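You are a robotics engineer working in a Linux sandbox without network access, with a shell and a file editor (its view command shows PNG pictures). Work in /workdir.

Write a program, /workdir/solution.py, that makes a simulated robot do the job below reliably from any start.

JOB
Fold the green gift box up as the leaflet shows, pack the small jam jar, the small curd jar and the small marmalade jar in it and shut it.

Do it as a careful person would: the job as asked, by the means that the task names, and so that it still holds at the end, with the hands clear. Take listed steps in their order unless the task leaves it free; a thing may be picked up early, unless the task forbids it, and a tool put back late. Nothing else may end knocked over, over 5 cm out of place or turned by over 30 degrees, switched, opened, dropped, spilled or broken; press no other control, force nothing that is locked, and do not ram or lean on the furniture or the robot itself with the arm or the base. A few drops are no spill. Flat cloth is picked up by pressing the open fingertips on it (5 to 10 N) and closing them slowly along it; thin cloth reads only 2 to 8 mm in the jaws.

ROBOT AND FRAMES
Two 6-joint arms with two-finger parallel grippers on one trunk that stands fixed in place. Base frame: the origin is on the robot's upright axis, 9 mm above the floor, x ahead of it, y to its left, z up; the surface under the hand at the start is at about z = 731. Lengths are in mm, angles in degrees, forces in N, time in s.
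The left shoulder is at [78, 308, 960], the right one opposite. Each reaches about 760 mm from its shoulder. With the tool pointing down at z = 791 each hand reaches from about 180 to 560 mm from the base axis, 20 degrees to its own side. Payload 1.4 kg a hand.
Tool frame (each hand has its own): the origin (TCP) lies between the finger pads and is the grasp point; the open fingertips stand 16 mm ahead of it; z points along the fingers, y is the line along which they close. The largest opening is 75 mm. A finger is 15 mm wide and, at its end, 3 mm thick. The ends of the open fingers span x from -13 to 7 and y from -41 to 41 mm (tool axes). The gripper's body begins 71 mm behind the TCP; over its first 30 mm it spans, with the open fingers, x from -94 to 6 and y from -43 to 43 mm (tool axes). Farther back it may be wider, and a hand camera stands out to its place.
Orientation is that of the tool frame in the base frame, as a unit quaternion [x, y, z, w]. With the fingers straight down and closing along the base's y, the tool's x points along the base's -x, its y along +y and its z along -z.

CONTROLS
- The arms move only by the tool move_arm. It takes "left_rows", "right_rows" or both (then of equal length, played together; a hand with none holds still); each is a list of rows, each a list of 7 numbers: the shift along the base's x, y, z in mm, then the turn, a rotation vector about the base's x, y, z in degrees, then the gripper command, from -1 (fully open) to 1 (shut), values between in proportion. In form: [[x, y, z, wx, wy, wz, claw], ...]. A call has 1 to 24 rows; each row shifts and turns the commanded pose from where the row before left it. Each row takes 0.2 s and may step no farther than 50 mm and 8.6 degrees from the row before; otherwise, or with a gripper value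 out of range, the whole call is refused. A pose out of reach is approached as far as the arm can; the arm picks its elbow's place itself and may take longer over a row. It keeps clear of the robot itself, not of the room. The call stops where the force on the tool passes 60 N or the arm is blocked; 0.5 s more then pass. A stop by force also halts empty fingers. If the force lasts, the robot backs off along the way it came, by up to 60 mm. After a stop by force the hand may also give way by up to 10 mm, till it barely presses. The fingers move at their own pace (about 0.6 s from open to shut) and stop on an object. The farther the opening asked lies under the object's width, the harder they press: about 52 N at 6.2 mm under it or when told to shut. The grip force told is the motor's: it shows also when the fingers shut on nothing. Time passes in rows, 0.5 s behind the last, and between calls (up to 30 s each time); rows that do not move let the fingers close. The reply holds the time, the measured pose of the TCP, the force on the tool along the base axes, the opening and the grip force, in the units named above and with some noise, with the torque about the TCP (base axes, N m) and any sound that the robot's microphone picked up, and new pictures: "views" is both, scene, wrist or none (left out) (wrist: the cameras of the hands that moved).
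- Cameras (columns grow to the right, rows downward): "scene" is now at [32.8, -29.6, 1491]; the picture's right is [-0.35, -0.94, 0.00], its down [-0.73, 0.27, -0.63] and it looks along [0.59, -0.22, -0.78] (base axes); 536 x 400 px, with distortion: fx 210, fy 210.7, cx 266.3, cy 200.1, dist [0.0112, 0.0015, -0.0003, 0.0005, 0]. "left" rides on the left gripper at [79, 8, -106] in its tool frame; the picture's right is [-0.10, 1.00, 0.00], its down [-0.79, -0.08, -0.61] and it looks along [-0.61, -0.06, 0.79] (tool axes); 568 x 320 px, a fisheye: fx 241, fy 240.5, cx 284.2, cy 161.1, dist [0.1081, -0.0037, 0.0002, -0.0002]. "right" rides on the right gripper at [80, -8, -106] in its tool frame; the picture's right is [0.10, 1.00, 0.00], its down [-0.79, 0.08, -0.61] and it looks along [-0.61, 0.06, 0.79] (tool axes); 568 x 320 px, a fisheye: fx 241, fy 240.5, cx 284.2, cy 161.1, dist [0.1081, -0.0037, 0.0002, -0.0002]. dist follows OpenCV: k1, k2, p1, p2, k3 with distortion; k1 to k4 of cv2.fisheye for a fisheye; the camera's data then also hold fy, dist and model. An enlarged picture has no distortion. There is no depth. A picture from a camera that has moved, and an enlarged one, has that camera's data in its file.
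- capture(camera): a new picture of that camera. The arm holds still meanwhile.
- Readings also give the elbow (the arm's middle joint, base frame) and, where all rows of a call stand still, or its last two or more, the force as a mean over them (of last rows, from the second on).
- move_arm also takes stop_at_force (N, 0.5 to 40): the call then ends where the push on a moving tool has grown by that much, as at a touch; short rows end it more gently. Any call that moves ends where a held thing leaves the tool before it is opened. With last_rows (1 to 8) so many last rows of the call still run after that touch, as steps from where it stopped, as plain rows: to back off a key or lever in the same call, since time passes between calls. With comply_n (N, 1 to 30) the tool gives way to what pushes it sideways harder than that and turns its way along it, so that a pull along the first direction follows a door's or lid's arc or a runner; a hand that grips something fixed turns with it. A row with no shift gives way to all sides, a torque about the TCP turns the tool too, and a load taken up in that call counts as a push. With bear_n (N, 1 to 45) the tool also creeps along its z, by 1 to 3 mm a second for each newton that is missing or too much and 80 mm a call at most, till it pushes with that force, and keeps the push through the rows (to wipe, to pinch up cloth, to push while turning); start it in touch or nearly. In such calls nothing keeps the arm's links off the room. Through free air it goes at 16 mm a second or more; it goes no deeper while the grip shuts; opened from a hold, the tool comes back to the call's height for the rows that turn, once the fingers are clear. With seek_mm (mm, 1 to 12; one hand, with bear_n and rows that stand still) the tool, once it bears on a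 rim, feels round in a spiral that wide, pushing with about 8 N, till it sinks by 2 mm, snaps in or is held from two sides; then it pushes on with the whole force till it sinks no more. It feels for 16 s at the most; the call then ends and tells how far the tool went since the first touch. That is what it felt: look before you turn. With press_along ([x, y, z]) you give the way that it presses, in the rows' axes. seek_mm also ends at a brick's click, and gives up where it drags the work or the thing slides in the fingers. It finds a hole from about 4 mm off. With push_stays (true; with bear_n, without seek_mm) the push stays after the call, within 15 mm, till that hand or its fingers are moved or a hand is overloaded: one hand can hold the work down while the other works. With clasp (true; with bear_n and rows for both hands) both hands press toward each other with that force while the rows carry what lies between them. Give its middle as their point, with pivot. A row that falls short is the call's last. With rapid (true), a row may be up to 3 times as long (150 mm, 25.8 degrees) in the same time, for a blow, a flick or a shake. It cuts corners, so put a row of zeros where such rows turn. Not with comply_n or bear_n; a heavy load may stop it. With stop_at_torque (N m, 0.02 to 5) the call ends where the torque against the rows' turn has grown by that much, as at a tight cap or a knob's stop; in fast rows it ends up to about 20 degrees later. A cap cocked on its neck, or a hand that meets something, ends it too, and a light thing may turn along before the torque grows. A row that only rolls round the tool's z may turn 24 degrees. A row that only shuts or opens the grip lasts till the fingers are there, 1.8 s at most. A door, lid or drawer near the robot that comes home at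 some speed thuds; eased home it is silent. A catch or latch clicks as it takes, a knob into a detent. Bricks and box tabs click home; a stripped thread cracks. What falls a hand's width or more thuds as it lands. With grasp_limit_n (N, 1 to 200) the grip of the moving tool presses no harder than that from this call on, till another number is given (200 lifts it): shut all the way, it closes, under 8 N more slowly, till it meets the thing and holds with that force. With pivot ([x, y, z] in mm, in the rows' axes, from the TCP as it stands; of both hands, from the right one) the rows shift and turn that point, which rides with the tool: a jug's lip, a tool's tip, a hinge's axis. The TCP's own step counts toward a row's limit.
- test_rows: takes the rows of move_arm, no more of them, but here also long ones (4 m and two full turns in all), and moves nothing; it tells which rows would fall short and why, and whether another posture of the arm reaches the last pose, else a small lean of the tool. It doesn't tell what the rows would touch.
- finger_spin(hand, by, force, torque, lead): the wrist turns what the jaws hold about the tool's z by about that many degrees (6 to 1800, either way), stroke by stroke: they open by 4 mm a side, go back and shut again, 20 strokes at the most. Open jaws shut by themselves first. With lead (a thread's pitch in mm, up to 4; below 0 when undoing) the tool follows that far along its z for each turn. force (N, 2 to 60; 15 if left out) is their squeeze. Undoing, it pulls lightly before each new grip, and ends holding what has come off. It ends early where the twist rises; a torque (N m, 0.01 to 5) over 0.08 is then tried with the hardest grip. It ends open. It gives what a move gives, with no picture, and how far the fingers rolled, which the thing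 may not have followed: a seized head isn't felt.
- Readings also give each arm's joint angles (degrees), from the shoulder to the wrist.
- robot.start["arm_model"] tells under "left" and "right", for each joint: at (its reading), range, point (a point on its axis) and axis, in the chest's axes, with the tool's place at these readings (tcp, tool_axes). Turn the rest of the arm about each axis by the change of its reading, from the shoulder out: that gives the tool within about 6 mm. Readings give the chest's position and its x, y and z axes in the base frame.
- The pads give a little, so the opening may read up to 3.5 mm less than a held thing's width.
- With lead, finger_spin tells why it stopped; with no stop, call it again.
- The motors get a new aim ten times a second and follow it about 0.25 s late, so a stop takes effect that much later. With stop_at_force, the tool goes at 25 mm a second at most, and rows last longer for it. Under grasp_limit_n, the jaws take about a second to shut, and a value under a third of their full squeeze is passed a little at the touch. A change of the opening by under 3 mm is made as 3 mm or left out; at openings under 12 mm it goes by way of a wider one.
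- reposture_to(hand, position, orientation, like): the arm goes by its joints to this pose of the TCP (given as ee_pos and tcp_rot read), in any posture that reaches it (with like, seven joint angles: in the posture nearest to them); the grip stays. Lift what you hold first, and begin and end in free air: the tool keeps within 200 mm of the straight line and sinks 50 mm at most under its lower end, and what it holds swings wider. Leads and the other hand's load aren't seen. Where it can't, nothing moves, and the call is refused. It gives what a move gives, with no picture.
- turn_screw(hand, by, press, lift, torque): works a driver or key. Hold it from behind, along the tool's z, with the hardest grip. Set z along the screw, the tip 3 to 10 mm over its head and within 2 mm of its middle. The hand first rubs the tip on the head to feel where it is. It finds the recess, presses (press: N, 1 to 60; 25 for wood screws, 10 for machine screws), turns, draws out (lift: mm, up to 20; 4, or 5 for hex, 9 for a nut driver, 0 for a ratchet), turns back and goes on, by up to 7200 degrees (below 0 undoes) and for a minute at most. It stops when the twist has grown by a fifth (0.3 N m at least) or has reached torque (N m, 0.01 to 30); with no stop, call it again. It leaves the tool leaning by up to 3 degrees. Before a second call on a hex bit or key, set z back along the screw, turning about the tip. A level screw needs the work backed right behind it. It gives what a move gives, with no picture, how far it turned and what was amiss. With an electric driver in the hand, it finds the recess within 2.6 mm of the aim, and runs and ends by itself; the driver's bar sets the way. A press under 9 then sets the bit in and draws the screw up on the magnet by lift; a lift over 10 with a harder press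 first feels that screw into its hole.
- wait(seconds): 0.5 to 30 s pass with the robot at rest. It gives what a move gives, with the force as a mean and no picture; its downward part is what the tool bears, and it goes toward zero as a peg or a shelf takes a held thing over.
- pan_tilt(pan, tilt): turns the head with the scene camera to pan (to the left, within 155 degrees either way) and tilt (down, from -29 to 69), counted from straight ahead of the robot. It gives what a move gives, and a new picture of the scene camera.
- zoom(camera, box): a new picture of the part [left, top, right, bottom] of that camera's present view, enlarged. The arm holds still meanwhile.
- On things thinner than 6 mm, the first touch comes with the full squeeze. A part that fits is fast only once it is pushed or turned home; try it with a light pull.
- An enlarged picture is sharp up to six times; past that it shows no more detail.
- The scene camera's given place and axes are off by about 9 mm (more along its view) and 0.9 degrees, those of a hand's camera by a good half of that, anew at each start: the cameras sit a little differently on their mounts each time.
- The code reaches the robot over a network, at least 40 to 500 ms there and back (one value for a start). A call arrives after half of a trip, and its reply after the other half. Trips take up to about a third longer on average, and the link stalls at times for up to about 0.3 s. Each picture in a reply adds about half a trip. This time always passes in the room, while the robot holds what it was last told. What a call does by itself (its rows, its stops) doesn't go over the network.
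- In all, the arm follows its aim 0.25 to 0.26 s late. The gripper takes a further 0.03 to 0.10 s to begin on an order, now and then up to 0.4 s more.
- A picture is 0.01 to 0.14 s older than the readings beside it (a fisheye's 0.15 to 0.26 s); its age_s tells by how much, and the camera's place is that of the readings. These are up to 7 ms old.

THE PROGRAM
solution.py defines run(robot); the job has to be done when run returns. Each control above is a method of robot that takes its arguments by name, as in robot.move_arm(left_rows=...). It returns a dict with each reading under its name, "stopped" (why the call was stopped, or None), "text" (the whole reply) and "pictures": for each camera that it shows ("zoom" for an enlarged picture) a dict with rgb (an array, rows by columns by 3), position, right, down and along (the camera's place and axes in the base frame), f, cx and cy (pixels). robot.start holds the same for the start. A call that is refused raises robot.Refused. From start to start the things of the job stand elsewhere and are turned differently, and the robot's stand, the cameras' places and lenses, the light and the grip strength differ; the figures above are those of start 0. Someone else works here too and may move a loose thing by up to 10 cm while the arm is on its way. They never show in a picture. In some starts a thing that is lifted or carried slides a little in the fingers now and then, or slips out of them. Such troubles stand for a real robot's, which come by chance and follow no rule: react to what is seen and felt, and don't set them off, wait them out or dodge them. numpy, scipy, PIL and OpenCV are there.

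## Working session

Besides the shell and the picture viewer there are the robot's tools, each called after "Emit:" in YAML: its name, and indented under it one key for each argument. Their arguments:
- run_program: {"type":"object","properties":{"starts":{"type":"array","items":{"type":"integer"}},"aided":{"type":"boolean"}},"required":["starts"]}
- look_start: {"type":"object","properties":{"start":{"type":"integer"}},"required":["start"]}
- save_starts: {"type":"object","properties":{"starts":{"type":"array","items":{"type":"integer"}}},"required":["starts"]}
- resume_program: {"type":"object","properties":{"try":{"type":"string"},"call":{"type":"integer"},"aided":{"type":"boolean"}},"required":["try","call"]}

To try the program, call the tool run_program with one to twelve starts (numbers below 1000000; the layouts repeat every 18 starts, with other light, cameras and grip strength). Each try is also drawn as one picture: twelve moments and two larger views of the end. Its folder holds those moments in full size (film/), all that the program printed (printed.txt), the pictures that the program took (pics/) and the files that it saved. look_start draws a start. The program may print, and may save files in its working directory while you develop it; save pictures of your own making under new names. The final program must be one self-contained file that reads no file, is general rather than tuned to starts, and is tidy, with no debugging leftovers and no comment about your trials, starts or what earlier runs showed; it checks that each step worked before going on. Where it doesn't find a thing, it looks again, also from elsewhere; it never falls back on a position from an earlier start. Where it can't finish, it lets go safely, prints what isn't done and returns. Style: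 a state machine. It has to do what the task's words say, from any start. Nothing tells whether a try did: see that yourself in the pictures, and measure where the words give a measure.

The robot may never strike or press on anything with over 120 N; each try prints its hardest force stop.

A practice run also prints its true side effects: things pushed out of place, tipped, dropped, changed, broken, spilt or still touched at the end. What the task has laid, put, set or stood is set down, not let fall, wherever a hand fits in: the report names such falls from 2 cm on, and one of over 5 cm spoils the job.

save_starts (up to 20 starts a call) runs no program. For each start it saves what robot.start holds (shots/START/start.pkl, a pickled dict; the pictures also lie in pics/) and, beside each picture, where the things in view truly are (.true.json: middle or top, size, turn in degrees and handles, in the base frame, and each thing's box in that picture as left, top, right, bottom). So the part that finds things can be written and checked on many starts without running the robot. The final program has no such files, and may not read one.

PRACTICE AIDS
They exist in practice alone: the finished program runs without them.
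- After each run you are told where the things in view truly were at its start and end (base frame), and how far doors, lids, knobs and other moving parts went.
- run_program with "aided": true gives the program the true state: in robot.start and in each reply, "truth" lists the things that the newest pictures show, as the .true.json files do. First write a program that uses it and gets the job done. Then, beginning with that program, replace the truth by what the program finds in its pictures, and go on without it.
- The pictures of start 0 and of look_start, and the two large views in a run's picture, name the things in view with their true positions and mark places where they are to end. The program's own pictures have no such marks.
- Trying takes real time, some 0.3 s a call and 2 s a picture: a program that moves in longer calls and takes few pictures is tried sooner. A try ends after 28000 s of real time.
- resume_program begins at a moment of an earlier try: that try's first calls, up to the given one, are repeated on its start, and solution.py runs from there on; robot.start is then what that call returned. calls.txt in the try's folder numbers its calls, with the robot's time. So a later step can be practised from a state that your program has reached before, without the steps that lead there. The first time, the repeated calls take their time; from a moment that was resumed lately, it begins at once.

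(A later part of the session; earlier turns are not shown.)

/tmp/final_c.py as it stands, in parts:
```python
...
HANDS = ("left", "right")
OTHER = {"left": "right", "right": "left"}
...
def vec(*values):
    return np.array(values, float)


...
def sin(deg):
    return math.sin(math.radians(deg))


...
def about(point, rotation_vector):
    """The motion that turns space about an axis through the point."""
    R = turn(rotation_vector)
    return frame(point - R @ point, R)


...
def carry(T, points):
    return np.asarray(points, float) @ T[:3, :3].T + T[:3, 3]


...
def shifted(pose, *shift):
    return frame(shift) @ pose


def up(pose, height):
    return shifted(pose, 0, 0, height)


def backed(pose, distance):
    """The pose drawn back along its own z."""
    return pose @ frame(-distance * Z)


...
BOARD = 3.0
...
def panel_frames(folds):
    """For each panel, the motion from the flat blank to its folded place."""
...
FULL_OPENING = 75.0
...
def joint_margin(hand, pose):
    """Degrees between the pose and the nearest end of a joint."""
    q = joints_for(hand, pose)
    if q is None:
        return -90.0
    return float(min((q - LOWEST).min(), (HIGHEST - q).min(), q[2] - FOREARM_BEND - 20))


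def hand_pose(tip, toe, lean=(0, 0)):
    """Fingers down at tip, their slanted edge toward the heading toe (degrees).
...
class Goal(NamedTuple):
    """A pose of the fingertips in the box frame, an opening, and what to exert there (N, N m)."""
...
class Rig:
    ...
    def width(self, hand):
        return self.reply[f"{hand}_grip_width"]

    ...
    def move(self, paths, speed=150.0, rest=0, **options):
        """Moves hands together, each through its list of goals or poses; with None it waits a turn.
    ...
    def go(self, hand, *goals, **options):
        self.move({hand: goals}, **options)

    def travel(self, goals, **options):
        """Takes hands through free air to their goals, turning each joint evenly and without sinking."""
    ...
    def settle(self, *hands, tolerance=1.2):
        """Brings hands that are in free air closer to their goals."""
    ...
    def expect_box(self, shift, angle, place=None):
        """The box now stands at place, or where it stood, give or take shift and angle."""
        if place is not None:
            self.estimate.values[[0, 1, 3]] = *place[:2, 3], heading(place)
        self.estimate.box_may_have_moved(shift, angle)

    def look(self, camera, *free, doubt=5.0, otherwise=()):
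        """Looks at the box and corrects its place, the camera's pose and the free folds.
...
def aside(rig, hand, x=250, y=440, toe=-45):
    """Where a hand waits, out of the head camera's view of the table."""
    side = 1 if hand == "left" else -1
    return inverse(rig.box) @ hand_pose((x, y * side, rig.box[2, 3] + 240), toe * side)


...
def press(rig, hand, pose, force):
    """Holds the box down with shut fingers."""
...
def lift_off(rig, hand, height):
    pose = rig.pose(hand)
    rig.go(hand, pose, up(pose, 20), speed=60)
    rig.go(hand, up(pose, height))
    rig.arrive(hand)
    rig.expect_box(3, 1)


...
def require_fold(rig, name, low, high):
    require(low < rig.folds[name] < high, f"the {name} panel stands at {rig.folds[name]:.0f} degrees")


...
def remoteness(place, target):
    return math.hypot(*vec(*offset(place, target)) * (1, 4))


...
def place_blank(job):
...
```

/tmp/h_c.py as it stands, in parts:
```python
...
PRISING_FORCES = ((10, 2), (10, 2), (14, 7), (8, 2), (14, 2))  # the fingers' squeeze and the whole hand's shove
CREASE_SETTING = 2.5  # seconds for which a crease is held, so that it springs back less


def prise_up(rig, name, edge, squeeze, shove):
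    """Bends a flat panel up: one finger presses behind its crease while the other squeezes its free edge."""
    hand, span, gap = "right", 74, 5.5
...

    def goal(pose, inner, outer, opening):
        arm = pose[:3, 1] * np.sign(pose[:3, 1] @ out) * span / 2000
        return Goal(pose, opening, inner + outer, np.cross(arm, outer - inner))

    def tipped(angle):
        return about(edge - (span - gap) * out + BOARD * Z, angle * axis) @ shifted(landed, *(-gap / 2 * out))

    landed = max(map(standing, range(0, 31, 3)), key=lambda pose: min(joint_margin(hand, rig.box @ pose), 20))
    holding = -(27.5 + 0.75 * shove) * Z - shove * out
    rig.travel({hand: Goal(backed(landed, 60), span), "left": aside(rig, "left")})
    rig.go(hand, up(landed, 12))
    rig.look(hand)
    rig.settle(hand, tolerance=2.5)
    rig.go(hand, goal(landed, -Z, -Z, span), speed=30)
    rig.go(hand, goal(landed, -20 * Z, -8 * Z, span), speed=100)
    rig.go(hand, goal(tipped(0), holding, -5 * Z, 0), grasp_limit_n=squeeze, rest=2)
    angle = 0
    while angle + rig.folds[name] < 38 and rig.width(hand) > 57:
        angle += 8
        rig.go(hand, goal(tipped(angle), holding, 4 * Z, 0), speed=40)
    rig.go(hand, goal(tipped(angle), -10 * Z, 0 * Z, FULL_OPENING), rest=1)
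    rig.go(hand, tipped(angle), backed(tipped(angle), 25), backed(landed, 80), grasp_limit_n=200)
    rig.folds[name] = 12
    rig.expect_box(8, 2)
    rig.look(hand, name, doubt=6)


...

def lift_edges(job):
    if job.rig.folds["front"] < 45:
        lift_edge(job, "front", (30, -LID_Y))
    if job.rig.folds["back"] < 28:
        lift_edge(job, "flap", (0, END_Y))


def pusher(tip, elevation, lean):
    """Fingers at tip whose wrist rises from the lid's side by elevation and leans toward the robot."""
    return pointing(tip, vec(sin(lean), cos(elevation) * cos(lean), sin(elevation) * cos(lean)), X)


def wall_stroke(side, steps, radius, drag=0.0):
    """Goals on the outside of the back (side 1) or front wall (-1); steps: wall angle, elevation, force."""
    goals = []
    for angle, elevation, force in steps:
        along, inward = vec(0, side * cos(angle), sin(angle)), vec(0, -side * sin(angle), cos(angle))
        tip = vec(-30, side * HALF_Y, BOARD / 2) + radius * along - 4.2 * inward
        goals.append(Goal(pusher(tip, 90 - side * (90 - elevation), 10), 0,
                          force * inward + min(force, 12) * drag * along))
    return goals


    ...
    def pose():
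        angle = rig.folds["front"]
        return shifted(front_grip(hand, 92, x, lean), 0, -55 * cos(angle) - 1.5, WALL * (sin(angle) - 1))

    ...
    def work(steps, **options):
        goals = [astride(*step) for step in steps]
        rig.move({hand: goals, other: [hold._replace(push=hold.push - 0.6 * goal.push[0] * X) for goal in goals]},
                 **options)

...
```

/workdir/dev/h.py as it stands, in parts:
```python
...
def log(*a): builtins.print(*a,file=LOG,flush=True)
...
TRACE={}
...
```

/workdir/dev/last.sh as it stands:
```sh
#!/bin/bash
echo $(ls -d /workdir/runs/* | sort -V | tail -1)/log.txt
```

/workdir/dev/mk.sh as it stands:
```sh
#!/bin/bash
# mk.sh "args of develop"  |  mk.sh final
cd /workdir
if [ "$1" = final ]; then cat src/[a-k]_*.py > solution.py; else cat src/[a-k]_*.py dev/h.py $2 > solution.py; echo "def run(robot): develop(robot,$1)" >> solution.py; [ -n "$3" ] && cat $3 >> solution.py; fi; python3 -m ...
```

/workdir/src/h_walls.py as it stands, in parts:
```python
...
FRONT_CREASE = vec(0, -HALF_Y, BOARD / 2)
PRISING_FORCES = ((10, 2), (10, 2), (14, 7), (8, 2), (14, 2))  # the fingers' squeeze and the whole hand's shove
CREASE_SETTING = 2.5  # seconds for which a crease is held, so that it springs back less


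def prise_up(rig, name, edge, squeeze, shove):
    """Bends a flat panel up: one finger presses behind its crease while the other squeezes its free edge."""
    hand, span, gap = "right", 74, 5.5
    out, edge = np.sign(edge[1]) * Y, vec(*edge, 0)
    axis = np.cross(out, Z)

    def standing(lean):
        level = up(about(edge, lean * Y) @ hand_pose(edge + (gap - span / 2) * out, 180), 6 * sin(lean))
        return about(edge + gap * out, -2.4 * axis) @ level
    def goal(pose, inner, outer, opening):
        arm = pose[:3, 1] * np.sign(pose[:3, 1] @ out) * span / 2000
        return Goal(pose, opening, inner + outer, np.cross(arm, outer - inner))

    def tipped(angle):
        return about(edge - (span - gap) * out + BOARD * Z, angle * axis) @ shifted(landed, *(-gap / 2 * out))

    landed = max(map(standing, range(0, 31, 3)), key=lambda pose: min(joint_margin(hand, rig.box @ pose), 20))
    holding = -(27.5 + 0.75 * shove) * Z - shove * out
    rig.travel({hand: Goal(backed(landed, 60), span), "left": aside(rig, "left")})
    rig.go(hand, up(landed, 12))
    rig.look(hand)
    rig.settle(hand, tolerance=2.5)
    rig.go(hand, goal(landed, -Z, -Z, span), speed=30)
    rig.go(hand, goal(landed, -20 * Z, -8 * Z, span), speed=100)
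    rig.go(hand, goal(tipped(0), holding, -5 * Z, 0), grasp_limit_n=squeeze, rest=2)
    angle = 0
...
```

Emit:
run_program:
  starts: [149]
  aided: true

```text
start 149: the program ran to its end; ended at 367 s after 342 calls; force stops 0; side effects: none; picture: runs/188_start149/film.png
truly, at the start (base frame, mm): green gift box middle [425.0, 128.0, 737.0], turned 39.0 degrees; small jam jar middle [357.0, 434.0, 755.0], turned 6.0 degrees; green gift box inside top [422.0, 131.0, 738.0], turned 39.0 degrees; small curd jar middle [539.0, 411.0, 755.0], turned 66.0 degrees; small marmalade jar middle [448.0, -106.0, 755.0], turned -112.0 degrees; green gift box left inner wall middle [274.0, 7.0, 737.0], turned to -0.0 degrees (shut 90.0, open 0.0); green gift box left wall top middle [300.0, 28.0, 737.0], turned to -0.0 degrees (shut 90.0, open 0.0); green gift box left outer wall middle [327.0, 50.0, 737.0], turned to -0.0 degrees (shut 90.0, open 0.0); green gift box left front ear middle [388.0, -6.0, 737.0], turned to -0.0 degrees (shut 90.0, open 0.0); green gift box left back ear middle [286.0, 121.0, 737.0], turned to 0.0 degrees (shut 90.0, open 0.0); green gift box tuck flap middle [273.0, 317.0, 737.0], turned to -0.0 degrees (shut 90.0, open 0.0); green gift box lid middle [321.0, 256.0, 737.0], turned to -0.0 degrees (shut 90.0, open 0.0); green gift box left lid wing middle [240.0, 190.0, 737.0], turned to 0.0 degrees (shut 90.0, open 0.0); green gift box right lid wing middle [403.0, 322.0, 737.0], turned to 0.0 degrees (shut 90.0, open 0.0); green gift box front wall middle [477.0, 64.0, 737.0], turned to 0.0 degrees (shut 90.0, open 0.0); green gift box back wall middle [372.0, 193.0, 737.0], turned to -0.0 degrees (shut 90.0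, open 0.0)
truly, at the end (base frame, mm): green gift box middle [408.0, -9.0, 737.0], turned -174.0 degrees; small jam jar middle [357.0, 434.0, 755.0], turned 6.0 degrees; green gift box inside top [409.0, -13.0, 738.0], turned -174.0 degrees; small curd jar middle [539.0, 411.0, 755.0], turned 66.0 degrees; small marmalade jar middle [628.0, -276.0, 755.0], turned -138.0 degrees; green gift box front wall middle [400.0, 73.0, 737.0], turned to -0.0 degrees (shut 90.0, open 0.0); green gift box right lid wing middle [320.0, -183.0, 737.0], turned to 0.0 degrees (shut 90.0, open 0.0); green gift box lid middle [425.0, -173.0, 737.0], turned to 0.0 degrees (shut 90.0, open 0.0); green gift box tuck flap middle [432.0, -250.0, 737.0], turned to 0.0 degrees (shut 90.0, open 0.0); green gift box left front ear middle [512.0, 83.0, 737.0], turned to 0.4 degrees (shut 90.0, open 0.0); green gift box right front ear middle [288.0, 61.0, 737.0], turned to 0.1 degrees (shut 90.0, open 0.0); green gift box right back ear middle [304.0, -102.0, 737.0], turned to 0.2 degrees (shut 90.0, open 0.0); green gift box back wall middle [417.0, -92.0, 737.0], turned to 0.0 degrees (shut 90.0, open 0.0); green gift box left outer wall middle [533.0, 3.0, 737.0], turned to -0.0 degrees (shut 90.0, open 0.0); green gift box right outer wall middle [284.0, -22.0, 737.0], turned to -0.0 degrees (shut 90.0, open 0.0); green gift box left lid wing middle [529.0, -162.0, 737.0], turned to 0.0 degrees (shut 90.0, open 0.0)
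truly, parts that move: green gift box left inner wall turns from 90 (shut) to 0 (open) degrees: -0 at the start, -0 to -0 on the way, 0 at the end; green gift box left wall top turns from 90 (shut) to 0 (open) degrees: -0 at the start, -0 to -0 on the way, 0 at the end; green gift box left outer wall turns from 90 (shut) to 0 (open) degrees: -0 at the start, -0 to 0.1 on the way, -0 at the end; green gift box left front ear turns from 90 (shut) to 0 (open) degrees: -0 at the start, -0 to 0.4 on the way, 0.4 at the end; green gift box left back ear turns from 90 (shut) to 0 (open) degrees: 0 at the start, 0 to 0.1 on the way, 0.1 at the end; green gift box tuck flap turns from 90 (shut) to 0 (open) degrees: -0 at the start, -0 to -0 on the way, 0 at the end; green gift box lid turns from 90 (shut) to 0 (open) degrees: -0 at the start, -0 to -0 on the way, 0 at the end; green gift box left lid wing turns from 90 (shut) to 0 (open) degrees: 0 at the start, 0 to 0 on the way, 0 at the end
Trying to lift the blank's edges off the table: the front panel stands at 0 degrees.
```

```bash
cd /workdir && cp /tmp/final_c.py solution.py; sed -n '/STATE.*EDGES/,$p' $(dev/last.sh) | sed -E 's/\[ +/[/g; s/ +/ /g; s/ L\[.*$//; s/m prise_up //' | awk '/^ >/{printf " |%s\n", $0; next}{printf "%s%s", $0, (/look|STATE|!/?"\n":"")}' | cut -c1-150 | head -52
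```

```text
STATE 117 EDGES box 399 0 -174 
 118 R[37 -86 62] lag[-1 0 0] F[0 0 0] w74.5 | > 119 box 399 0 -174 
 120 R[30 -83 13] lag[0 0 1] F[0 0 -1] w74.5 | > 121 box 399 0 -174 
 122 look prise_up r #27 164/200 err[-7.3 1.9] -0.6
 123 R[30 -82 13] lag[0 -1 1] F[0 0 -1] w74.5 | > 124 box 399 0 -174 
 125 R[32 -80 0] lag[-2 -3 3] F[0 -1 -3] w74.5 | > 126 box 399 0 -174 
 127 R[38 -80 -8] lag[-8 -2 11] F[0 -1 -26] w74.3 | > 128 box 399 0 -174 
 129 R[38 -77 -13] lag[-8 -4 15] F[1 0 -29] w72.8 | > 130 box 398 0 -174 
 131 R[37 -68 -4] lag[-7 -12 11] F[1 -3 -21] w47.8 | > 132 box 398 -2 -174 
 133 R[35 -76 2] lag[-5 -4 5] F[0 -1 -8] w74.8 | > 134 box 398 -7 -174 
 135 R[39 -87 81] lag[-1 0 1] F[0 0 0] w75.0 | > 136 box 398 -7 -174 
 137 look prise_up r #28 327/331 err[-7.9 3. ] -0.2 front=-0/0
 138 R[39 -84 59] lag[-2 -1 3] F[0 0 1] w75.0 | > 139 box 398 -7 -174 
 140 R[29 -82 15] lag[1 -1 -1] F[0 0 -2] w75.0 | > 141 box 398 -7 -174 
 142 look prise_up r #29 176/202 err[-8.1 2.8] -0.3
 143 R[31 -82 12] lag[-1 -1 2] F[0 0 -1] w75.0 | > 144 box 398 -7 -174 
 145 R[31 -80 0] lag[-1 -2 2] F[0 0 -3] w75.0 | > 146 box 398 -7 -174 
 147 R[37 -81 -8] lag[-7 -2 10] F[0 -1 -26] w75.0 | > 148 box 398 -7 -174 
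 149 R[38 -77 -12] lag[-8 -3 14] F[1 0 -29] w71.2 | > 150 box 397 -8 -174 
 151 R[36 -77 -2] lag[-6 -3 9] F[1 -2 -21] w70.9 | > 152 box 397 -8 -174 front=9
 153 R[36 -65 0] lag[-6 -15 12] F[1 -2 -21] w50.2 | > 154 box 397 -11 -174 
 155 R[34 -74 7] lag[-4 -5 4] F[0 -1 -8] w74.5 | > 156 box 397 -14 -174 
 157 R[38 -86 84] lag[0 -1 -2] F[0 0 -1] w74.6 | > 158 box 397 -14 -174 
 159 look prise_up r #30 318/324 err[-9.5 3.2] -0.1 front=0/0
 160 R[32 -86 65] lag[1 0 -3] F[1 0 -1] w74.6 | > 161 box 397 -14 -174 
 162 R[31 -83 13] lag[-1 0 1] F[0 0 -1] w74.6 | > 163 box 397 -14 -174 
 164 look prise_up r #31 172/200 err[-9.1 3.1] -0.2
 165 R[33 -81 0] lag[-3 -2 2] F[0 0 -3] w74.6 | > 166 box 397 -14 -174 
 167 R[37 -80 -8] lag[-7 -3 10] F[0 -1 -26] w74.6 | > 168 box 397 -14 -174 
 169 R[42 -72 -15] lag[-12 -8 17] F[1 4 -32] w66.1 | > 170 box 396 -19 -174 
 171 R[48 -40 -7] lag[-18 -40 14] F[2 0 -25] w54.6 | > 172 box 390 -61 -174 
 173 R[46 -52 -1] lag[-16 -28 7] F[-1 -4 -9] w75.0 | > 174 box 390 -63 -174 
 175 R[34 -86 82] lag[0 -1 -1] F[0 0 -1] w75.0 | > 176 box 392 -57 -174 
 177 look prise_up r #32 253/267 err[-7.3 3.3] -0.4 front=1/0
 178 R[29 -85 59] lag[1 -1 2] F[0 0 1] w75.0 | > 179 box 392 -57 -174 
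 180 R[30 -84 12] lag[0 1 2] F[0 0 -1] w75.0 | > 181 box 392 -57 -174 
 182 look prise_up r #34 165/187 err[-7.9 3.3] -0.5
 183 R[31 -82 0] lag[-1 -1 2] F[0 0 -3] w75.0 | > 184 box 392 -57 -174 
 185 R[34 -81 -7] lag[-4 -2 9] F[0 -1 -26] w74.8 | > 186 box 392 -57 -174 
 187 R[35 -79 -9] lag[-5 -1 11] F[1 -1 -30] w69.9 | > 188 box 392 -56 -174 
 189 R[33 -79 -2] lag[-3 -1 8] F[1 -2 -20] w69.9 | > 190 box 392 -57 -174 front=9
 191 R[33 -67 0] lag[-3 -12 11] F[1 -3 -20] w43.9 | > 192 box 392 -56 -174 
 193 R[32 -78 8] lag[-2 -1 3] F[0 -1 -8] w74.8 | > 194 box 391 -60 -174 
 195 R[31 -87 81] lag[-1 1 1] F[0 0 0] w75.0 | > 196 box 391 -60 -174 
 197 look prise_up r #35 315/318 err[-9.1 3.9] -0.2 front=1/0
 198 R[32 -87 60] lag[-2 1 1] F[0 0 -1] w75.0 | > 199 box 391 -60 -174 
 200 R[31 -84 14] lag[-1 1 -1] F[0 0 -2] w75.0 | > 201 box 391 -60 -174 
 202 look prise_up r #36 176/200 err[-8.6 3.8] -0.3
 203 R[30 -81 12] lag[0 -2 2] F[0 0 -1] w75.0 | > 204 box 391 -60 -174 
 205 R[28 -82 13] lag[2 -1 0] F[0 0 -1] w75.0 | > 206 box 391 -60 -174 
 207 R[29 -81 0] lag[1 -2 2] F[0 0 -2] w75.0 | > 208 box 391 -60 -174 
 209 R[33 -81 -7] lag[-3 -2 9] F[0 -1 -26] w75.0 | > 210 box 391 -60 -174 
```

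```bash
cd /workdir && cat > dev/pr.sh <<'E'
#!/bin/bash
sed -n '/STATE.*EDGES/,$p' ${1:-$(dev/last.sh)} | sed -E 's/\[ +/[/g; s/ +/ /g; s/ L\[.*$//; s/m prise_up //' | awk '/^ >/{printf " |%s\n", $0; p=0; next}{if(p)printf "\n"; printf "%s", $0; p=1}END{print ""}' | grep -E 'F\[[-0-9]+ [-0-9]+ -[1-9][0-9]\]|look prise_up.*=|STATE|!|END|==' | grep -vE ' m [a-z_]+' | cut -c1-130
E
chmod +x dev/pr.sh; dev/pr.sh | sed -n '20,40p'
python3 - <<'E'
p='src/h_walls.py';s=open(p).read()
s=s.replace('''PRISING_FORCES = ((10, 2), (10, 2), (14, 7), (8, 2), (14, 2))  # the fingers' squeeze and the whole hand's shove
''','''# The fingers' squeeze, the whole hand's shove and its weight on the card, for one try after another.
PRISING_FORCES = ((10, 2, 29), (10, 2, 29), (14, 7, 33), (8, 2, 29), (14, 2, 29))
''')
s=s.replace('def prise_up(rig, name, edge, squeeze, shove):','def prise_up(rig, name, edge, squeeze, shove, weight):')
s=s.replace('holding = -(27.5 + 0.75 * shove) * Z - shove * out','holding = -weight * Z - shove * out')
open(p,'w').write(s)
E
cat > /tmp/x.py <<'E'
PRISING_FORCES=((15,4,43),(15,4,43),(18,5,48),(13,4,43),(13,4,38))
_prise=prise_up
def prise_up(rig,name,edge,*f):
    log('==',name,f);_prise(rig,name,edge,*f)
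E
dev/mk.sh "resume=('188_start149',117),until='FRONT',most=1" /tmp/x.py
```

```text
 209 R[33 -81 -7] lag[-3 -2 9] F[0 -1 -26] w75.0 | > 210 box 391 -60 -174 
 211 R[33 -79 -9] lag[-3 -1 10] F[1 -1 -30] w70.7 | > 212 box 391 -58 -174 
 213 R[31 -80 -1] lag[-1 0 7] F[1 -2 -20] w70.4 | > 214 box 391 -59 -174 front=9
 215 R[32 -66 0] lag[-2 -13 11] F[1 -3 -20] w44.0 | > 216 box 391 -60 -174 
 221 look prise_up r #37 318/321 err[-9.3 3.1] 0.0 front=1/0
 266 R[37 -81 -8] lag[-7 -2 10] F[0 -1 -26] w73.8 | > 267 box 397 -8 -177 
 268 R[38 -79 -11] lag[-8 -1 13] F[1 -1 -30] w70.7 | > 269 box 397 -7 -177 
 270 R[37 -77 -3] lag[-7 -3 10] F[1 -2 -21] w70.0 | > 271 box 397 -8 -177 front=8
 272 R[38 -61 -3] lag[-8 -18 14] F[1 -2 -20] w39.8 | > 273 box 396 -12 -177 
 278 look prise_up r #49 315/320 err[-8.6 2.8] -0.2 front=0/0
 286 R[35 -81 -7] lag[-5 -1 9] F[0 -1 -26] w74.5 | > 287 box 396 -16 -177 
 288 R[37 -79 -10] lag[-7 -1 12] F[0 -1 -30] w70.4 | > 289 box 395 -15 -177 
 290 R[36 -77 -3] lag[-6 -3 9] F[0 -2 -21] w66.8 | > 291 box 395 -21 -177 front=4
 292 R[38 -66 -2] lag[-8 -13 13] F[1 -2 -20] w41.3 | > 293 box 395 -20 -177 
 298 look prise_up r #51 317/323 err[-6.1 3.5] 0.1 front=1/0
 306 R[33 -81 -8] lag[-3 -2 9] F[0 -1 -26] w75.0 | > 307 box 395 -27 -177 
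 308 R[39 -74 -15] lag[-9 -6 16] F[1 4 -32] w68.5 | > 309 box 395 -28 -177 
 310 R[42 -41 -7] lag[-12 -39 14] F[2 0 -25] w57.5 | > 311 box 391 -71 -176 
 312 R[47 -25 -5] lag[-17 -54 17] F[2 -2 -26] w42.7 | > 313 box 388 -83 -176 
 314 R[43 -47 3] lag[-13 -32 8] F[0 -6 -10] w74.8 | > 315 box 387 -81 -176 
 318 look prise_up r #53 258/265 err[-4.2 4.4] 0.0 front=1/0
```

Emit:
resume_program:
  try: "188_start149"
  call: 117
  aided: true

```text
start 149: the program ran to its end; ended at 370 s after 158 calls; force stops 0; side effects: none; picture: runs/189_start149/film.png
truly, at the start (base frame, mm): green gift box middle [425.0, 128.0, 737.0], turned 39.0 degrees; small jam jar middle [357.0, 434.0, 755.0], turned 6.0 degrees; green gift box inside top [422.0, 131.0, 738.0], turned 39.0 degrees; small curd jar middle [539.0, 411.0, 755.0], turned 66.0 degrees; small marmalade jar middle [448.0, -106.0, 755.0], turned -112.0 degrees; green gift box left inner wall middle [274.0, 7.0, 737.0], turned to -0.0 degrees (shut 90.0, open 0.0); green gift box left wall top middle [300.0, 28.0, 737.0], turned to -0.0 degrees (shut 90.0, open 0.0); green gift box left outer wall middle [327.0, 50.0, 737.0], turned to -0.0 degrees (shut 90.0, open 0.0); green gift box left front ear middle [388.0, -6.0, 737.0], turned to -0.0 degrees (shut 90.0, open 0.0); green gift box left back ear middle [286.0, 121.0, 737.0], turned to 0.0 degrees (shut 90.0, open 0.0); green gift box tuck flap middle [273.0, 317.0, 737.0], turned to -0.0 degrees (shut 90.0, open 0.0); green gift box lid middle [321.0, 256.0, 737.0], turned to -0.0 degrees (shut 90.0, open 0.0); green gift box left lid wing middle [240.0, 190.0, 737.0], turned to 0.0 degrees (shut 90.0, open 0.0); green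 gift box right lid wing middle [403.0, 322.0, 737.0], turned to 0.0 degrees (shut 90.0, open 0.0); green gift box front wall middle [477.0, 64.0, 737.0], turned to 0.0 degrees (shut 90.0, open 0.0); green gift box back wall middle [372.0, 193.0, 737.0], turned to -0.0 degrees (shut 90.0, open 0.0)
truly, at the end (base frame, mm): green gift box middle [409.0, -10.0, 737.0], turned -175.0 degrees; small jam jar middle [357.0, 434.0, 755.0], turned 6.0 degrees; green gift box inside top [409.0, -14.0, 738.0], turned -175.0 degrees; small curd jar middle [539.0, 411.0, 755.0], turned 66.0 degrees; small marmalade jar middle [628.0, -276.0, 755.0], turned -138.0 degrees; green gift box front wall middle [402.0, 72.0, 737.0], turned to -0.0 degrees (shut 90.0, open 0.0); green gift box right lid wing middle [319.0, -183.0, 737.0], turned to 0.1 degrees (shut 90.0, open 0.0); green gift box tuck flap middle [431.0, -251.0, 737.0], turned to 0.0 degrees (shut 90.0, open 0.0); green gift box lid middle [424.0, -174.0, 737.0], turned to -0.0 degrees (shut 90.0, open 0.0); green gift box right front ear middle [290.0, 61.0, 737.0], turned to 0.1 degrees (shut 90.0, open 0.0); green gift box left front ear middle [514.0, 81.0, 737.0], turned to 0.4 degrees (shut 90.0, open 0.0); green gift box right back ear middle [304.0, -101.0, 737.0], turned to 0.2 degrees (shut 90.0, open 0.0); green gift box back wall middle [416.0, -93.0, 737.0], turned to 0.0 degrees (shut 90.0, open 0.0); green gift box right outer wall middle [284.0, -21.0, 737.0], turned to 0.1 degrees (shut 90.0, open 0.0); green gift box left outer wall middle [534.0, 1.0, 737.0], turned to -0.0 degrees (shut 90.0, open 0.0); green gift box left lid wing middle [528.0, -164.0, 737.0], turned to 0.1 degrees (shut 90.0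, open 0.0)
truly, parts that move: green gift box left inner wall turns from 90 (shut) to 0 (open) degrees: -0 at the start, -0 to 0.1 on the way, 0.1 at the end; green gift box left wall top turns from 90 (shut) to 0 (open) degrees: -0 at the start, -0 to 0.2 on the way, 0.1 at the end; green gift box left outer wall turns from 90 (shut) to 0 (open) degrees: -0 at the start, -0 to 0.4 on the way, -0 at the end; green gift box left front ear turns from 90 (shut) to 0 (open) degrees: -0 at the start, -0 to 0.4 on the way, 0.4 at the end; green gift box left back ear turns from 90 (shut) to 0 (open) degrees: 0 at the start, 0 to 0.1 on the way, 0.1 at the end; green gift box tuck flap turns from 90 (shut) to 0 (open) degrees: -0 at the start, -0 to -0 on the way, 0 at the end; green gift box lid turns from 90 (shut) to 0 (open) degrees: -0 at the start, -0 to -0 on the way, -0 at the end; green gift box left lid wing turns from 90 (shut) to 0 (open) degrees: 0 at the start, 0 to 0.1 on the way, 0.1 at the end
Trying to lift the blank's edges off the table: the front panel stands at 1 degrees.
```

```bash
cd /workdir && cp /tmp/final_c.py solution.py; dev/pr.sh | head -70
```

```text
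STATE 117 EDGES box 399 0 -174 
== front (15, 4, 43)
 123 R[38 -81 -9] lag[-8 -2 11] F[0 -1 -26] w74.5
 124 R[43 -77 -19] lag[-13 -3 21] F[2 0 -41] w71.1
 125 R[47 -56 -13] lag[-17 -24 20] F[2 -2 -32] w66.5
 126 R[50 -37 -12] lag[-20 -42 23] F[3 -2 -33] w44.9
 127 R[42 -54 4] lag[-12 -25 8] F[0 -4 -10] w75.0
 129 look prise_up r #1 301/309 err[-6.3 3.4] -0.6 front=1/1
== front (15, 4, 43)
 134 R[35 -80 -9] lag[-5 -3 10] F[0 -1 -25] w74.8
 135 R[39 -78 -17] lag[-9 -2 19] F[1 0 -41] w70.0
 136 R[41 -63 -12] lag[-11 -17 18] F[2 -2 -32] w66.5
 137 R[43 -44 -11] lag[-13 -36 22] F[3 -3 -32] w43.4
 140 look prise_up r #3 305/312 err[-7.1 3.5] -0.2 front=1/0
== front (18, 5, 48)
 145 R[33 -81 -7] lag[-3 -2 8] F[0 -1 -26] w75.0
 146 R[39 -77 -17] lag[-9 -3 19] F[1 0 -46] w71.2
 147 R[43 -55 -13] lag[-13 -25 19] F[3 -2 -36] w65.6
 148 R[45 -38 -11] lag[-15 -41 22] F[3 -2 -37] w49.5
 151 look prise_up r #5 296/304 err[-9.1 3.6] 0.3 front=2/1
== front (13, 4, 43)
 176 R[38 -81 -8] lag[-8 -2 10] F[0 -1 -26] w73.8
 177 R[43 -79 -18] lag[-13 -2 20] F[1 0 -41] w70.2
 178 R[48 -57 -13] lag[-18 -23 20] F[2 -2 -33] w65.8
 179 R[52 -42 -10] lag[-22 -37 22] F[3 -2 -33] w49.3
 180 R[44 -56 5] lag[-14 -23 7] F[0 -4 -10] w74.6
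 182 look prise_up r #13 306/309 err[-7.4 2.4] -0.5 front=0/0
== front (13, 4, 38)
 187 R[36 -81 -8] lag[-6 -2 9] F[1 -1 -26] w74.5
 188 R[39 -77 -16] lag[-9 -3 17] F[1 0 -37] w69.4
 189 R[39 -65 -6] lag[-9 -15 13] F[1 -2 -29] w65.5
 190 R[41 -41 -7] lag[-11 -38 18] F[2 -3 -29] w13.8
 193 look prise_up r #15 308/310 err[-6.3 3.3] -0.5 front=1/0
== front (15, 4, 43)
 200 R[33 -80 -8] lag[-3 -3 9] F[0 -1 -25] w75.0
 201 R[37 -78 -16] lag[-7 -2 18] F[1 0 -41] w70.7
 202 R[39 -65 -11] lag[-9 -15 17] F[2 -2 -32] w67.0
 203 R[40 -49 -9] lag[-10 -30 20] F[2 -2 -32] w46.1
 206 look prise_up r #17 303/307 err[-9.7 3.3] -0.3 front=1/0
== front (15, 4, 43)
 232 R[39 -81 -7] lag[-9 -2 10] F[0 -1 -26] w73.6
 233 R[45 -76 -17] lag[-15 -4 19] F[2 0 -42] w69.2
 234 R[47 -58 -12] lag[-17 -22 19] F[2 -1 -33] w64.8
 235 R[51 -40 -11] lag[-21 -39 23] F[3 -2 -34] w46.1
 236 R[43 -56 5] lag[-13 -23 7] F[0 -4 -10] w75.0
 238 look prise_up r #25 296/303 err[-8.8 1.6] -0.3 front=0/1
== front (18, 5, 48)
 243 R[35 -80 -7] lag[-5 -3 8] F[0 -1 -26] w75.0
 244 R[40 -76 -18] lag[-10 -4 20] F[1 0 -46] w72.1
 245 R[44 -48 -14] lag[-14 -33 20] F[3 -1 -37] w64.6
 246 R[46 -27 -13] lag[-16 -52 24] F[4 -2 -38] w41.1
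 249 look prise_up r #27 303/308 err[-6.6 2.2] 0.1 front=1/1
!! Trying to lift the blank's edges off the table: the front panel stands at 1 degrees.
END 275 State.RECOVER box 409 -10 -175 cpu 16
```

```bash
cd /workdir && cp /tmp/h_c.py src/h_walls.py && sed -n '/^def press(/,/^def /p;/^def aside/,/^def /p;/^def joint_margin/,/^def /p' src/*.py | grep -v '^$' | head -40
python3 - <<'E'
p='src/h_walls.py';s=open(p).read()
a=s.index('PRISING_FORCES =');b=s.index('def lift_edges')
pusher=s[s.index('def pusher'):s.index('def wall_stroke')]
s=s[:a]+'''CREASE_SETTING = 2.5  # seconds for which a crease is held, so that it springs back less
EDGE_SPAN, EDGE_GAP = 74, 5.5  # the opening of a hand that lands at an edge, and its outer finger's gap to it


'''+pusher+'''def at_edge(rig, hand, edge, tilt):
    """An open hand with one finger on the table outside a free edge; tilt raises the other, which is over the card."""
    out = np.sign(edge[1]) * Y

    def standing(lean):
        level = up(about(edge, lean * Y) @ hand_pose(edge + (EDGE_GAP - EDGE_SPAN / 2) * out, 180), 6 * sin(lean))
        return about(edge + EDGE_GAP * out, tilt * np.cross(Z, out)) @ level

    return max(map(standing, range(0, 31, 3)), key=lambda pose: min(joint_margin(hand, rig.box @ pose), 20))


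def finger_forces(pose, out, inner, outer, opening=EDGE_SPAN):
    """A goal for an open hand whose fingers exert different forces."""
    arm = pose[:3, 1] * np.sign(pose[:3, 1] @ out) * EDGE_SPAN / 2000
    return Goal(pose, opening, inner + outer, np.cross(arm, outer - inner))


def prise_up(rig, name, edge, squeeze=10, shove=2):
    """Bends a flat panel up: one finger presses behind its crease while the other squeezes its free edge."""
    hand, out = "right", np.sign(edge[1]) * Y
    landed, holding = at_edge(rig, hand, edge, 2.4), -(27.5 + 0.75 * shove) * Z - shove * out

    def tipped(angle):
        heel = edge - (EDGE_SPAN - EDGE_GAP) * out + BOARD * Z
        return about(heel, angle * np.cross(out, Z)) @ shifted(landed, *(-EDGE_GAP / 2 * out))

    rig.travel({hand: Goal(backed(landed, 60), EDGE_SPAN), "left": aside(rig, "left")})
    rig.go(hand, up(landed, 12))
    rig.look(hand)
    rig.settle(hand, tolerance=2.5)
    rig.go(hand, finger_forces(landed, out, -Z, -Z), speed=30)
    rig.go(hand, finger_forces(landed, out, -20 * Z, -8 * Z), speed=100)
    rig.go(hand, finger_forces(tipped(0), out, holding, -5 * Z, 0), grasp_limit_n=squeeze, rest=2)
    angle = 0
    while angle + rig.folds[name] < 38 and rig.width(hand) > 57:
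        angle += 8
        rig.go(hand, finger_forces(tipped(angle), out, holding, 4 * Z, 0), speed=40)
    rig.go(hand, finger_forces(tipped(angle), out, -10 * Z, 0 * Z, FULL_OPENING), rest=1)
    rig.go(hand, tipped(angle), backed(tipped(angle), 25), backed(landed, 80), grasp_limit_n=200)
    return hand


def scrape_up(rig, name, edge, force=8):
    """For smooth card: one hand pins the blank, while an upright finger of the other bears on the edge and rises."""
    out = np.sign(edge[1]) * Y
    hand, other = HANDS if out[1] < 0 else HANDS[::-1]
    landed, pin = at_edge(rig, hand, edge, 6), pusher(edge - 135 * out + 4 * Z, 90 + 29 * out[1], 12)

    def bearing(angle, inward, lift):
        way = carry(panel_frames({name: angle})[name], edge) - edge - EDGE_GAP * out
        return finger_forces(shifted(landed, *way), out, 0 * Z, lift * Z - inward * out)

    rig.travel({hand: Goal(backed(landed, 60), EDGE_SPAN), other: Goal(up(pin, 80), 0)})
    press(rig, other, pin, 28)
    hold = rig.goal[other]
    rig.go(hand, up(landed, 12))
    rig.look(hand)
    rig.settle(hand, tolerance=2.5)
    rig.go(hand, finger_forces(landed, out, 0 * Z, -3 * Z), speed=30)
    for steps in ([(0, force / 2, -3), (0, force, -3)], [(8, force, 2)], [(16, force, 3)], [(28, force, 2)], [(40, 0.8 * force, 2)]):
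        rig.move({hand: [bearing(*step) for step in steps],
                  other: [hold._replace(push=hold.push + 0.7 * inward * out) for _, inward, _ in steps]},
                 speed=25, rest=1)
    away = shifted(bearing(30, 0, 0).pose, *(15 * out))
    rig.move({hand: [away, backed(landed, 80)], other: [hold]}, speed=100)
    lift_off(rig, other, 80)
    return hand


def lift_edge(job, name, edge):
    """Each stroke leaves the edge higher, and so gives the next one a better hold. After a slip the stroke changes."""
    rig, slips = job.rig, 0
    strokes = STROKES
    for _ in range(8):
        before = rig.folds[name]
        if before < 13:
            stroke, *forces = strokes[slips % len(strokes)]
            hand = stroke(rig, name, vec(*edge, 0), *forces)
            rig.folds[name] = 12
            rig.expect_box(8, 2)
            rig.look(hand, name, doubt=6)
            slips += rig.folds[name] < max(before + 1, 4)
        if remoteness(rig.box, job.plan.sideways) > 60:
            place_blank(job)
    require_fold(rig, name, 11, 105)


'''+s[b:].replace(pusher,'')
open(p,'w').write(s)
E
cat > /tmp/x.py <<'E'
STROKES=((scrape_up,8),(scrape_up,11),(scrape_up,6))
TRACE.update(scrape_up='left')
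E
cat > dev/pr.sh <<'E'
#!/bin/bash
sed -n '/STATE.*EDGES/,$p' ${1:-$(dev/last.sh)} | sed -E 's/\[ +/[/g; s/ +/ /g; s/m (prise|scrape)_up //; s/ w[0-9.]+//g' | awk '/^ >/{printf " |%s\n", $0; p=0; next}{if(p)printf "\n"; printf "%s", $0; p=1}END{print ""}' | grep -vE ' m [a-z_]+' | cut -c1-150
E
dev/mk.sh "resume=('188_start149',117),until='FRONT',most=1" /tmp/x.py
```

```text
def joint_margin(hand, pose):
    """Degrees between the pose and the nearest end of a joint."""
    q = joints_for(hand, pose)
    if q is None:
        return -90.0
    return float(min((q - LOWEST).min(), (HIGHEST - q).min(), q[2] - FOREARM_BEND - 20))
def hand_pose(tip, toe, lean=(0, 0)):
def aside(rig, hand, x=250, y=440, toe=-45):
    """Where a hand waits, out of the head camera's view of the table."""
    side = 1 if hand == "left" else -1
    return inverse(rig.box) @ hand_pose((x, y * side, rig.box[2, 3] + 240), toe * side)
def beside(hand):
def press(rig, hand, pose, force):
    """Holds the box down with shut fingers."""
    rig.go(hand, Goal(backed(up(pose, 14), 70), 0), up(pose, 14))
    rig.look(hand)
    rig.go(hand, Goal(pose, push=-2 * Z), speed=30)
    require(abs(rig.lag(hand)[2]) < 8, f"the {hand} hand didn't land on the box")
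    rig.go(hand, Goal(pose, push=-force * Z), speed=100)
    require(rig.lag(hand)[2] < 25, f"the {hand} hand has slipped off the box")
    rig.expect_box(4, 1)
def lift_off(rig, hand, height):
```

Emit:
resume_program:
  try: "188_start149"
  call: 117
  aided: true

```text
start 149: the program ran to its end; ended at 265 s after 108 calls; force stops 0; side effects: none; picture: runs/190_start149/film.png
truly, at the start (base frame, mm): green gift box middle [425.0, 128.0, 737.0], turned 39.0 degrees; small jam jar middle [357.0, 434.0, 755.0], turned 6.0 degrees; green gift box inside top [422.0, 131.0, 738.0], turned 39.0 degrees; small curd jar middle [539.0, 411.0, 755.0], turned 66.0 degrees; small marmalade jar middle [448.0, -106.0, 755.0], turned -112.0 degrees; green gift box left inner wall middle [274.0, 7.0, 737.0], turned to -0.0 degrees (shut 90.0, open 0.0); green gift box left wall top middle [300.0, 28.0, 737.0], turned to -0.0 degrees (shut 90.0, open 0.0); green gift box left outer wall middle [327.0, 50.0, 737.0], turned to -0.0 degrees (shut 90.0, open 0.0); green gift box left front ear middle [388.0, -6.0, 737.0], turned to -0.0 degrees (shut 90.0, open 0.0); green gift box left back ear middle [286.0, 121.0, 737.0], turned to 0.0 degrees (shut 90.0, open 0.0); green gift box tuck flap middle [273.0, 317.0, 737.0], turned to -0.0 degrees (shut 90.0, open 0.0); green gift box lid middle [321.0, 256.0, 737.0], turned to -0.0 degrees (shut 90.0, open 0.0); green gift box left lid wing middle [240.0, 190.0, 737.0], turned to 0.0 degrees (shut 90.0, open 0.0); green gift box right lid wing middle [403.0, 322.0, 737.0], turned to 0.0 degrees (shut 90.0, open 0.0); green gift box front wall middle [477.0, 64.0, 737.0], turned to 0.0 degrees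 (shut 90.0, open 0.0); green gift box back wall middle [372.0, 193.0, 737.0], turned to -0.0 degrees (shut 90.0, open 0.0)
truly, at the end (base frame, mm): green gift box middle [385.0, -8.0, 737.0], turned -174.0 degrees; small jam jar middle [357.0, 434.0, 755.0], turned 6.0 degrees; green gift box inside top [386.0, -12.0, 738.0], turned -174.0 degrees; small curd jar middle [539.0, 411.0, 755.0], turned 66.0 degrees; small marmalade jar middle [628.0, -276.0, 755.0], turned -138.0 degrees; green gift box back wall middle [394.0, -91.0, 737.0], turned to 0.0 degrees (shut 90.0, open 0.0); green gift box right back ear middle [281.0, -101.0, 737.0], turned to 0.2 degrees (shut 90.0, open 0.0); green gift box right outer wall middle [261.0, -21.0, 737.0], turned to 0.0 degrees (shut 90.0, open 0.0); green gift box right wall top middle [226.0, -24.0, 737.0], turned to 0.1 degrees (shut 90.0, open 0.0); green gift box lid middle [402.0, -172.0, 737.0], turned to -0.0 degrees (shut 90.0, open 0.0); green gift box right lid wing middle [297.0, -182.0, 737.0], turned to 0.0 degrees (shut 90.0, open 0.0); green gift box front wall middle [377.0, 74.0, 737.0], turned to 0.2 degrees (shut 90.0, open 0.0); green gift box right front ear middle [265.0, 62.0, 737.0], turned to 0.1 degrees (shut 90.0, open 0.0); green gift box right inner wall middle [192.0, -28.0, 737.0], turned to -0.0 degrees (shut 90.0, open 0.0); green gift box left back ear middle [505.0, -79.0, 737.0], turned to 0.0 degrees (shut 90.0, open 0.0); green gift box left outer wall middle [510.0, 4.0, 737.0], turned to 0.0 degrees (shut 90.0, open 0.0)
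truly, parts that move: green gift box left inner wall turns from 90 (shut) to 0 (open) degrees: -0 at the start, -0 to -0 on the way, -0 at the end; green gift box left wall top turns from 90 (shut) to 0 (open) degrees: -0 at the start, -0 to -0 on the way, 0 at the end; green gift box left outer wall turns from 90 (shut) to 0 (open) degrees: -0 at the start, -0 to -0 on the way, 0 at the end; green gift box left front ear turns from 90 (shut) to 0 (open) degrees: -0 at the start, -0 to 0.4 on the way, 0.4 at the end; green gift box left back ear turns from 90 (shut) to 0 (open) degrees: 0 at the start, 0 to 0 on the way, 0 at the end; green gift box tuck flap turns from 90 (shut) to 0 (open) degrees: -0 at the start, -0 to -0 on the way, 0 at the end; green gift box lid turns from 90 (shut) to 0 (open) degrees: -0 at the start, -0 to -0 on the way, -0 at the end; green gift box left lid wing turns from 90 (shut) to 0 (open) degrees: 0 at the start, 0 to 0 on the way, 0 at the end
Trying to lift the blank's edges off the table: the right hand can't reach its place.
```

```bash
cd /workdir && cp /tmp/final_c.py solution.py; dev/pr.sh | head -42
```

```text
STATE 117 EDGES box 399 0 -174 
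 118 L[30 -89 62] lag[0 0 1] F[0 0 0] R[29 22 84] lag[1 -1 0] F[0 -1 -1] | > 119 box 399 0 -174 
 121 look press r #0 167/189 err[-6.9 2.5] -0.7
 124 L[32 -83 16] lag[-2 -1 0] F[0 0 -1] | > 125 box 399 0 -174 
 126 look scrape_up l #1 215/240 err[-4.7 1.1] -0.6
 127 L[29 -81 14] lag[1 -2 2] F[0 0 0] | > 128 box 399 0 -174 
 129 L[31 -83 13] lag[-1 0 3] F[0 0 1] | > 130 box 399 0 -174 
 131 L[30 -84 16] lag[0 1 0] F[0 0 1] | > 132 box 399 0 -174 
 133 L[29 -84 3] lag[1 1 1] F[0 1 -4] | > 134 box 399 0 -174 
 135 L[30 -73 4] lag[0 -5 0] F[0 8 -3] R[43 24 -5] lag[-13 -3 9] F[0 -4 -26] | > 136 box 399 -1 -175 
 137 L[31 -72 14] lag[-1 -5 -2] F[-1 7 3] R[43 24 -5] lag[-13 -3 9] F[0 -4 -26] | > 138 box 399 -1 -175 front=9
 139 L[19 -28 42] lag[11 -47 -21] F[0 1 1] R[43 24 -5] lag[-13 -3 9] F[0 -4 -26] | > 140 box 399 -1 -175 
 141 L[18 -23 52] lag[12 -48 -18] F[0 0 1] R[43 24 -5] lag[-13 -3 9] F[0 -4 -26] | > 142 box 399 -1 -175 
 143 L[22 -24 60] lag[8 -39 -15] F[0 0 1] R[43 24 -6] lag[-13 -4 10] F[0 -3 -25] | > 144 box 399 -1 -175 
 145 L[29 -92 83] lag[1 1 1] F[0 0 2] R[42 27 -6] lag[-12 -6 10] F[0 1 -26] | > 146 box 399 -1 -175 
 149 look lift_edge l #2 340/352 err[-3.8 2.5] 0.5 front=0/0
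 150 L[29 -90 64] lag[1 1 0] F[0 0 -1] R[27 20 85] lag[3 0 -1] F[0 1 1] | > 151 box 396 -2 -175 
 153 look press r #3 168/189 err[-5.7 2.7] 0.3
 156 L[32 -83 16] lag[-2 0 0] F[0 0 -2] | > 157 box 396 -3 -175 
 158 look scrape_up l #4 212/234 err[-5.7 1.1] 0.2
 159 L[32 -81 13] lag[-2 -2 2] F[0 0 0] | > 160 box 396 -3 -175 
 161 L[31 -81 14] lag[-1 -2 2] F[0 0 1] | > 162 box 396 -3 -175 
 163 L[29 -83 14] lag[1 0 2] F[0 0 1] | > 164 box 396 -3 -175 
 165 L[29 -85 3] lag[1 2 1] F[0 0 -3] | > 166 box 396 -3 -175 
 167 L[31 -72 4] lag[-1 -6 -1] F[0 11 -3] R[43 23 -5] lag[-13 -3 9] F[0 -6 -26] | > 168 box 395 -4 -175 
 169 L[32 -71 14] lag[-2 -6 -2] F[-1 10 3] R[43 23 -5] lag[-13 -3 9] F[0 -6 -26] | > 170 box 395 -4 -175 front=8
 171 L[15 -9 51] lag[15 -66 -30] F[0 1 1] R[43 23 -5] lag[-13 -3 9] F[0 -6 -26] | > 172 box 395 -4 -175 
 173 L[15 -3 59] lag[15 -68 -26] F[0 0 1] R[43 23 -5] lag[-13 -3 9] F[0 -6 -26] | > 174 box 395 -4 -175 
 175 L[20 -8 66] lag[10 -56 -21] F[0 0 1] R[43 24 -5] lag[-13 -3 9] F[0 -5 -26] | > 176 box 395 -4 -175 
 177 L[30 -90 83] lag[0 -1 0] F[-1 0 2] R[43 27 -6] lag[-13 -6 10] F[0 1 -26] | > 178 box 395 -4 -175 
 181 look lift_edge l #5 332/346 err[-4.5 3.1] -0.4 front=1/0
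 182 L[30 -90 63] lag[0 0 1] F[0 0 -1] R[29 20 84] lag[1 1 0] F[0 1 1] | > 183 box 390 -5 -174 
 185 look press r #6 171/184 err[-6.3 3.2] -0.6
 188 L[32 -83 16] lag[-2 0 0] F[0 0 -2] | > 189 box 389 -6 -174 
 190 look scrape_up l #7 210/232 err[-5.3 1.7] -0.6
 191 L[32 -82 13] lag[-2 -1 3] F[0 0 -1] | > 192 box 389 -6 -174 
 193 L[30 -82 14] lag[0 -1 2] F[0 0 0] | > 194 box 389 -6 -174 
 195 L[30 -82 3] lag[0 -2 1] F[0 0 -3] | > 196 box 389 -6 -174 
 197 L[31 -74 4] lag[-1 -3 0] F[0 6 -3] R[42 23 -5] lag[-12 -3 9] F[0 -3 -25] | > 198 box 389 -6 -174 
 199 L[24 -45 22] lag[6 -32 -10] F[-1 1 2] R[42 23 -5] lag[-12 -3 9] F[0 -3 -25] | > 200 box 389 -6 -174 
 201 L[20 -39 36] lag[10 -36 -14] F[0 0 2] R[42 23 -5] lag[-12 -3 9] F[0 -3 -25] | > 202 box 389 -6 -174 
 203 L[20 -35 47] lag[10 -36 -13] F[0 0 1] R[42 23 -5] lag[-12 -3 9] F[0 -3 -25] | > 204 box 389 -6 -174 
```

```bash
cd /workdir && cp src/h_walls.py /tmp/h_scrape.py && cp /tmp/h_c.py src/h_walls.py && python3 - <<'E'
p='src/h_walls.py';s=open(p).read()
def rep(a,b):
    global s
    assert s.count(a)==1,a
    s=s.replace(a,b)
rep('''def prise_up(rig, name, edge, squeeze, shove):
    """Bends a flat panel up: one finger presses behind its crease while the other squeezes its free edge."""
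    hand, span, gap = "right", 74, 5.5
    out, edge = np.sign(edge[1]) * Y, vec(*edge, 0)
    axis = np.cross(out, Z)
''','''def prise_up(rig, name, edge, squeeze, shove, brace=0):
    """Bends a flat panel up: one finger presses behind its crease while the other squeezes its free edge."""
    hand, span, gap = "left" if brace and edge[1] < 0 else "right", 74, 5.5
    out, edge = np.sign(edge[1]) * Y, vec(*edge, 0)
    other, axis, pin = OTHER[hand], np.cross(out, Z), pusher(edge - 195 * out + 4 * Z, 90 + 29 * out[1], 12)
''')
rep('''"left": aside(rig, "left")})
    rig.go(hand, up(landed, 12))
''','''other: Goal(up(pin, 80), 0) if brace else aside(rig, other)})
    if brace:
        press(rig, other, pin, 28)
    rig.go(hand, up(landed, 12))
''')
rep('''    landed = max(map(standing''','''    def work(step, counter, **options):
        rig.move({hand: [step]} | ({other: [Goal(pin, push=counter * out - 28 * Z)]} if brace else {}), **options)

    landed = max(map(standing''')
rep('''    rig.go(hand, goal(tipped(0), holding, -5 * Z, 0), grasp_limit_n=squeeze, rest=2)''','''    work(goal(tipped(0), holding, -5 * Z, 0), brace, grasp_limit_n=squeeze, rest=2)''')
rep('''    rig.go(hand, goal(tipped(angle), -10 * Z, 0 * Z, FULL_OPENING), rest=1)''','''    work(goal(tipped(angle), -10 * Z, 0 * Z, FULL_OPENING), 0, rest=1)''')
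rep('''    rig.folds[name] = 12
''','''    if brace:
        lift_off(rig, other, 80)
    rig.folds[name] = 12
''')
open(p,'w').write(s)
E
cat > /tmp/x.py <<'E'
PRISING_FORCES=((16,8,6),(16,8,6),(19,11,8),(14,7,5))
_prise=prise_up
def prise_up(rig,name,edge,*f):
    log('==',name,f);_prise(rig,name,edge,*f)
TRACE.update(prise_up='right')
E
cat > dev/pr.sh <<'E'
#!/bin/bash
sed -n '/STATE.*EDGES/,$p' ${1:-$(dev/last.sh)} | sed -E 's/\[ +/[/g; s/ +/ /g; s/m prise_up //; s/ lag\[[^]]*\]//g' | awk '/^ >/{printf " |%s\n", $0; p=0; next}{if(p)printf "\n"; printf "%s", $0; p=1}END{print ""}' | grep -E 'F\[[-0-9]+ [-0-9]+ -[1-9][0-9]\]|look prise_up.*=|STATE|!|END|==' | grep -vE ' m [a-z_]+' | cut -c1-140
E
dev/mk.sh "resume=('188_start149',117),until='FRONT',most=1" /tmp/x.py
```

```text
(no output)
```

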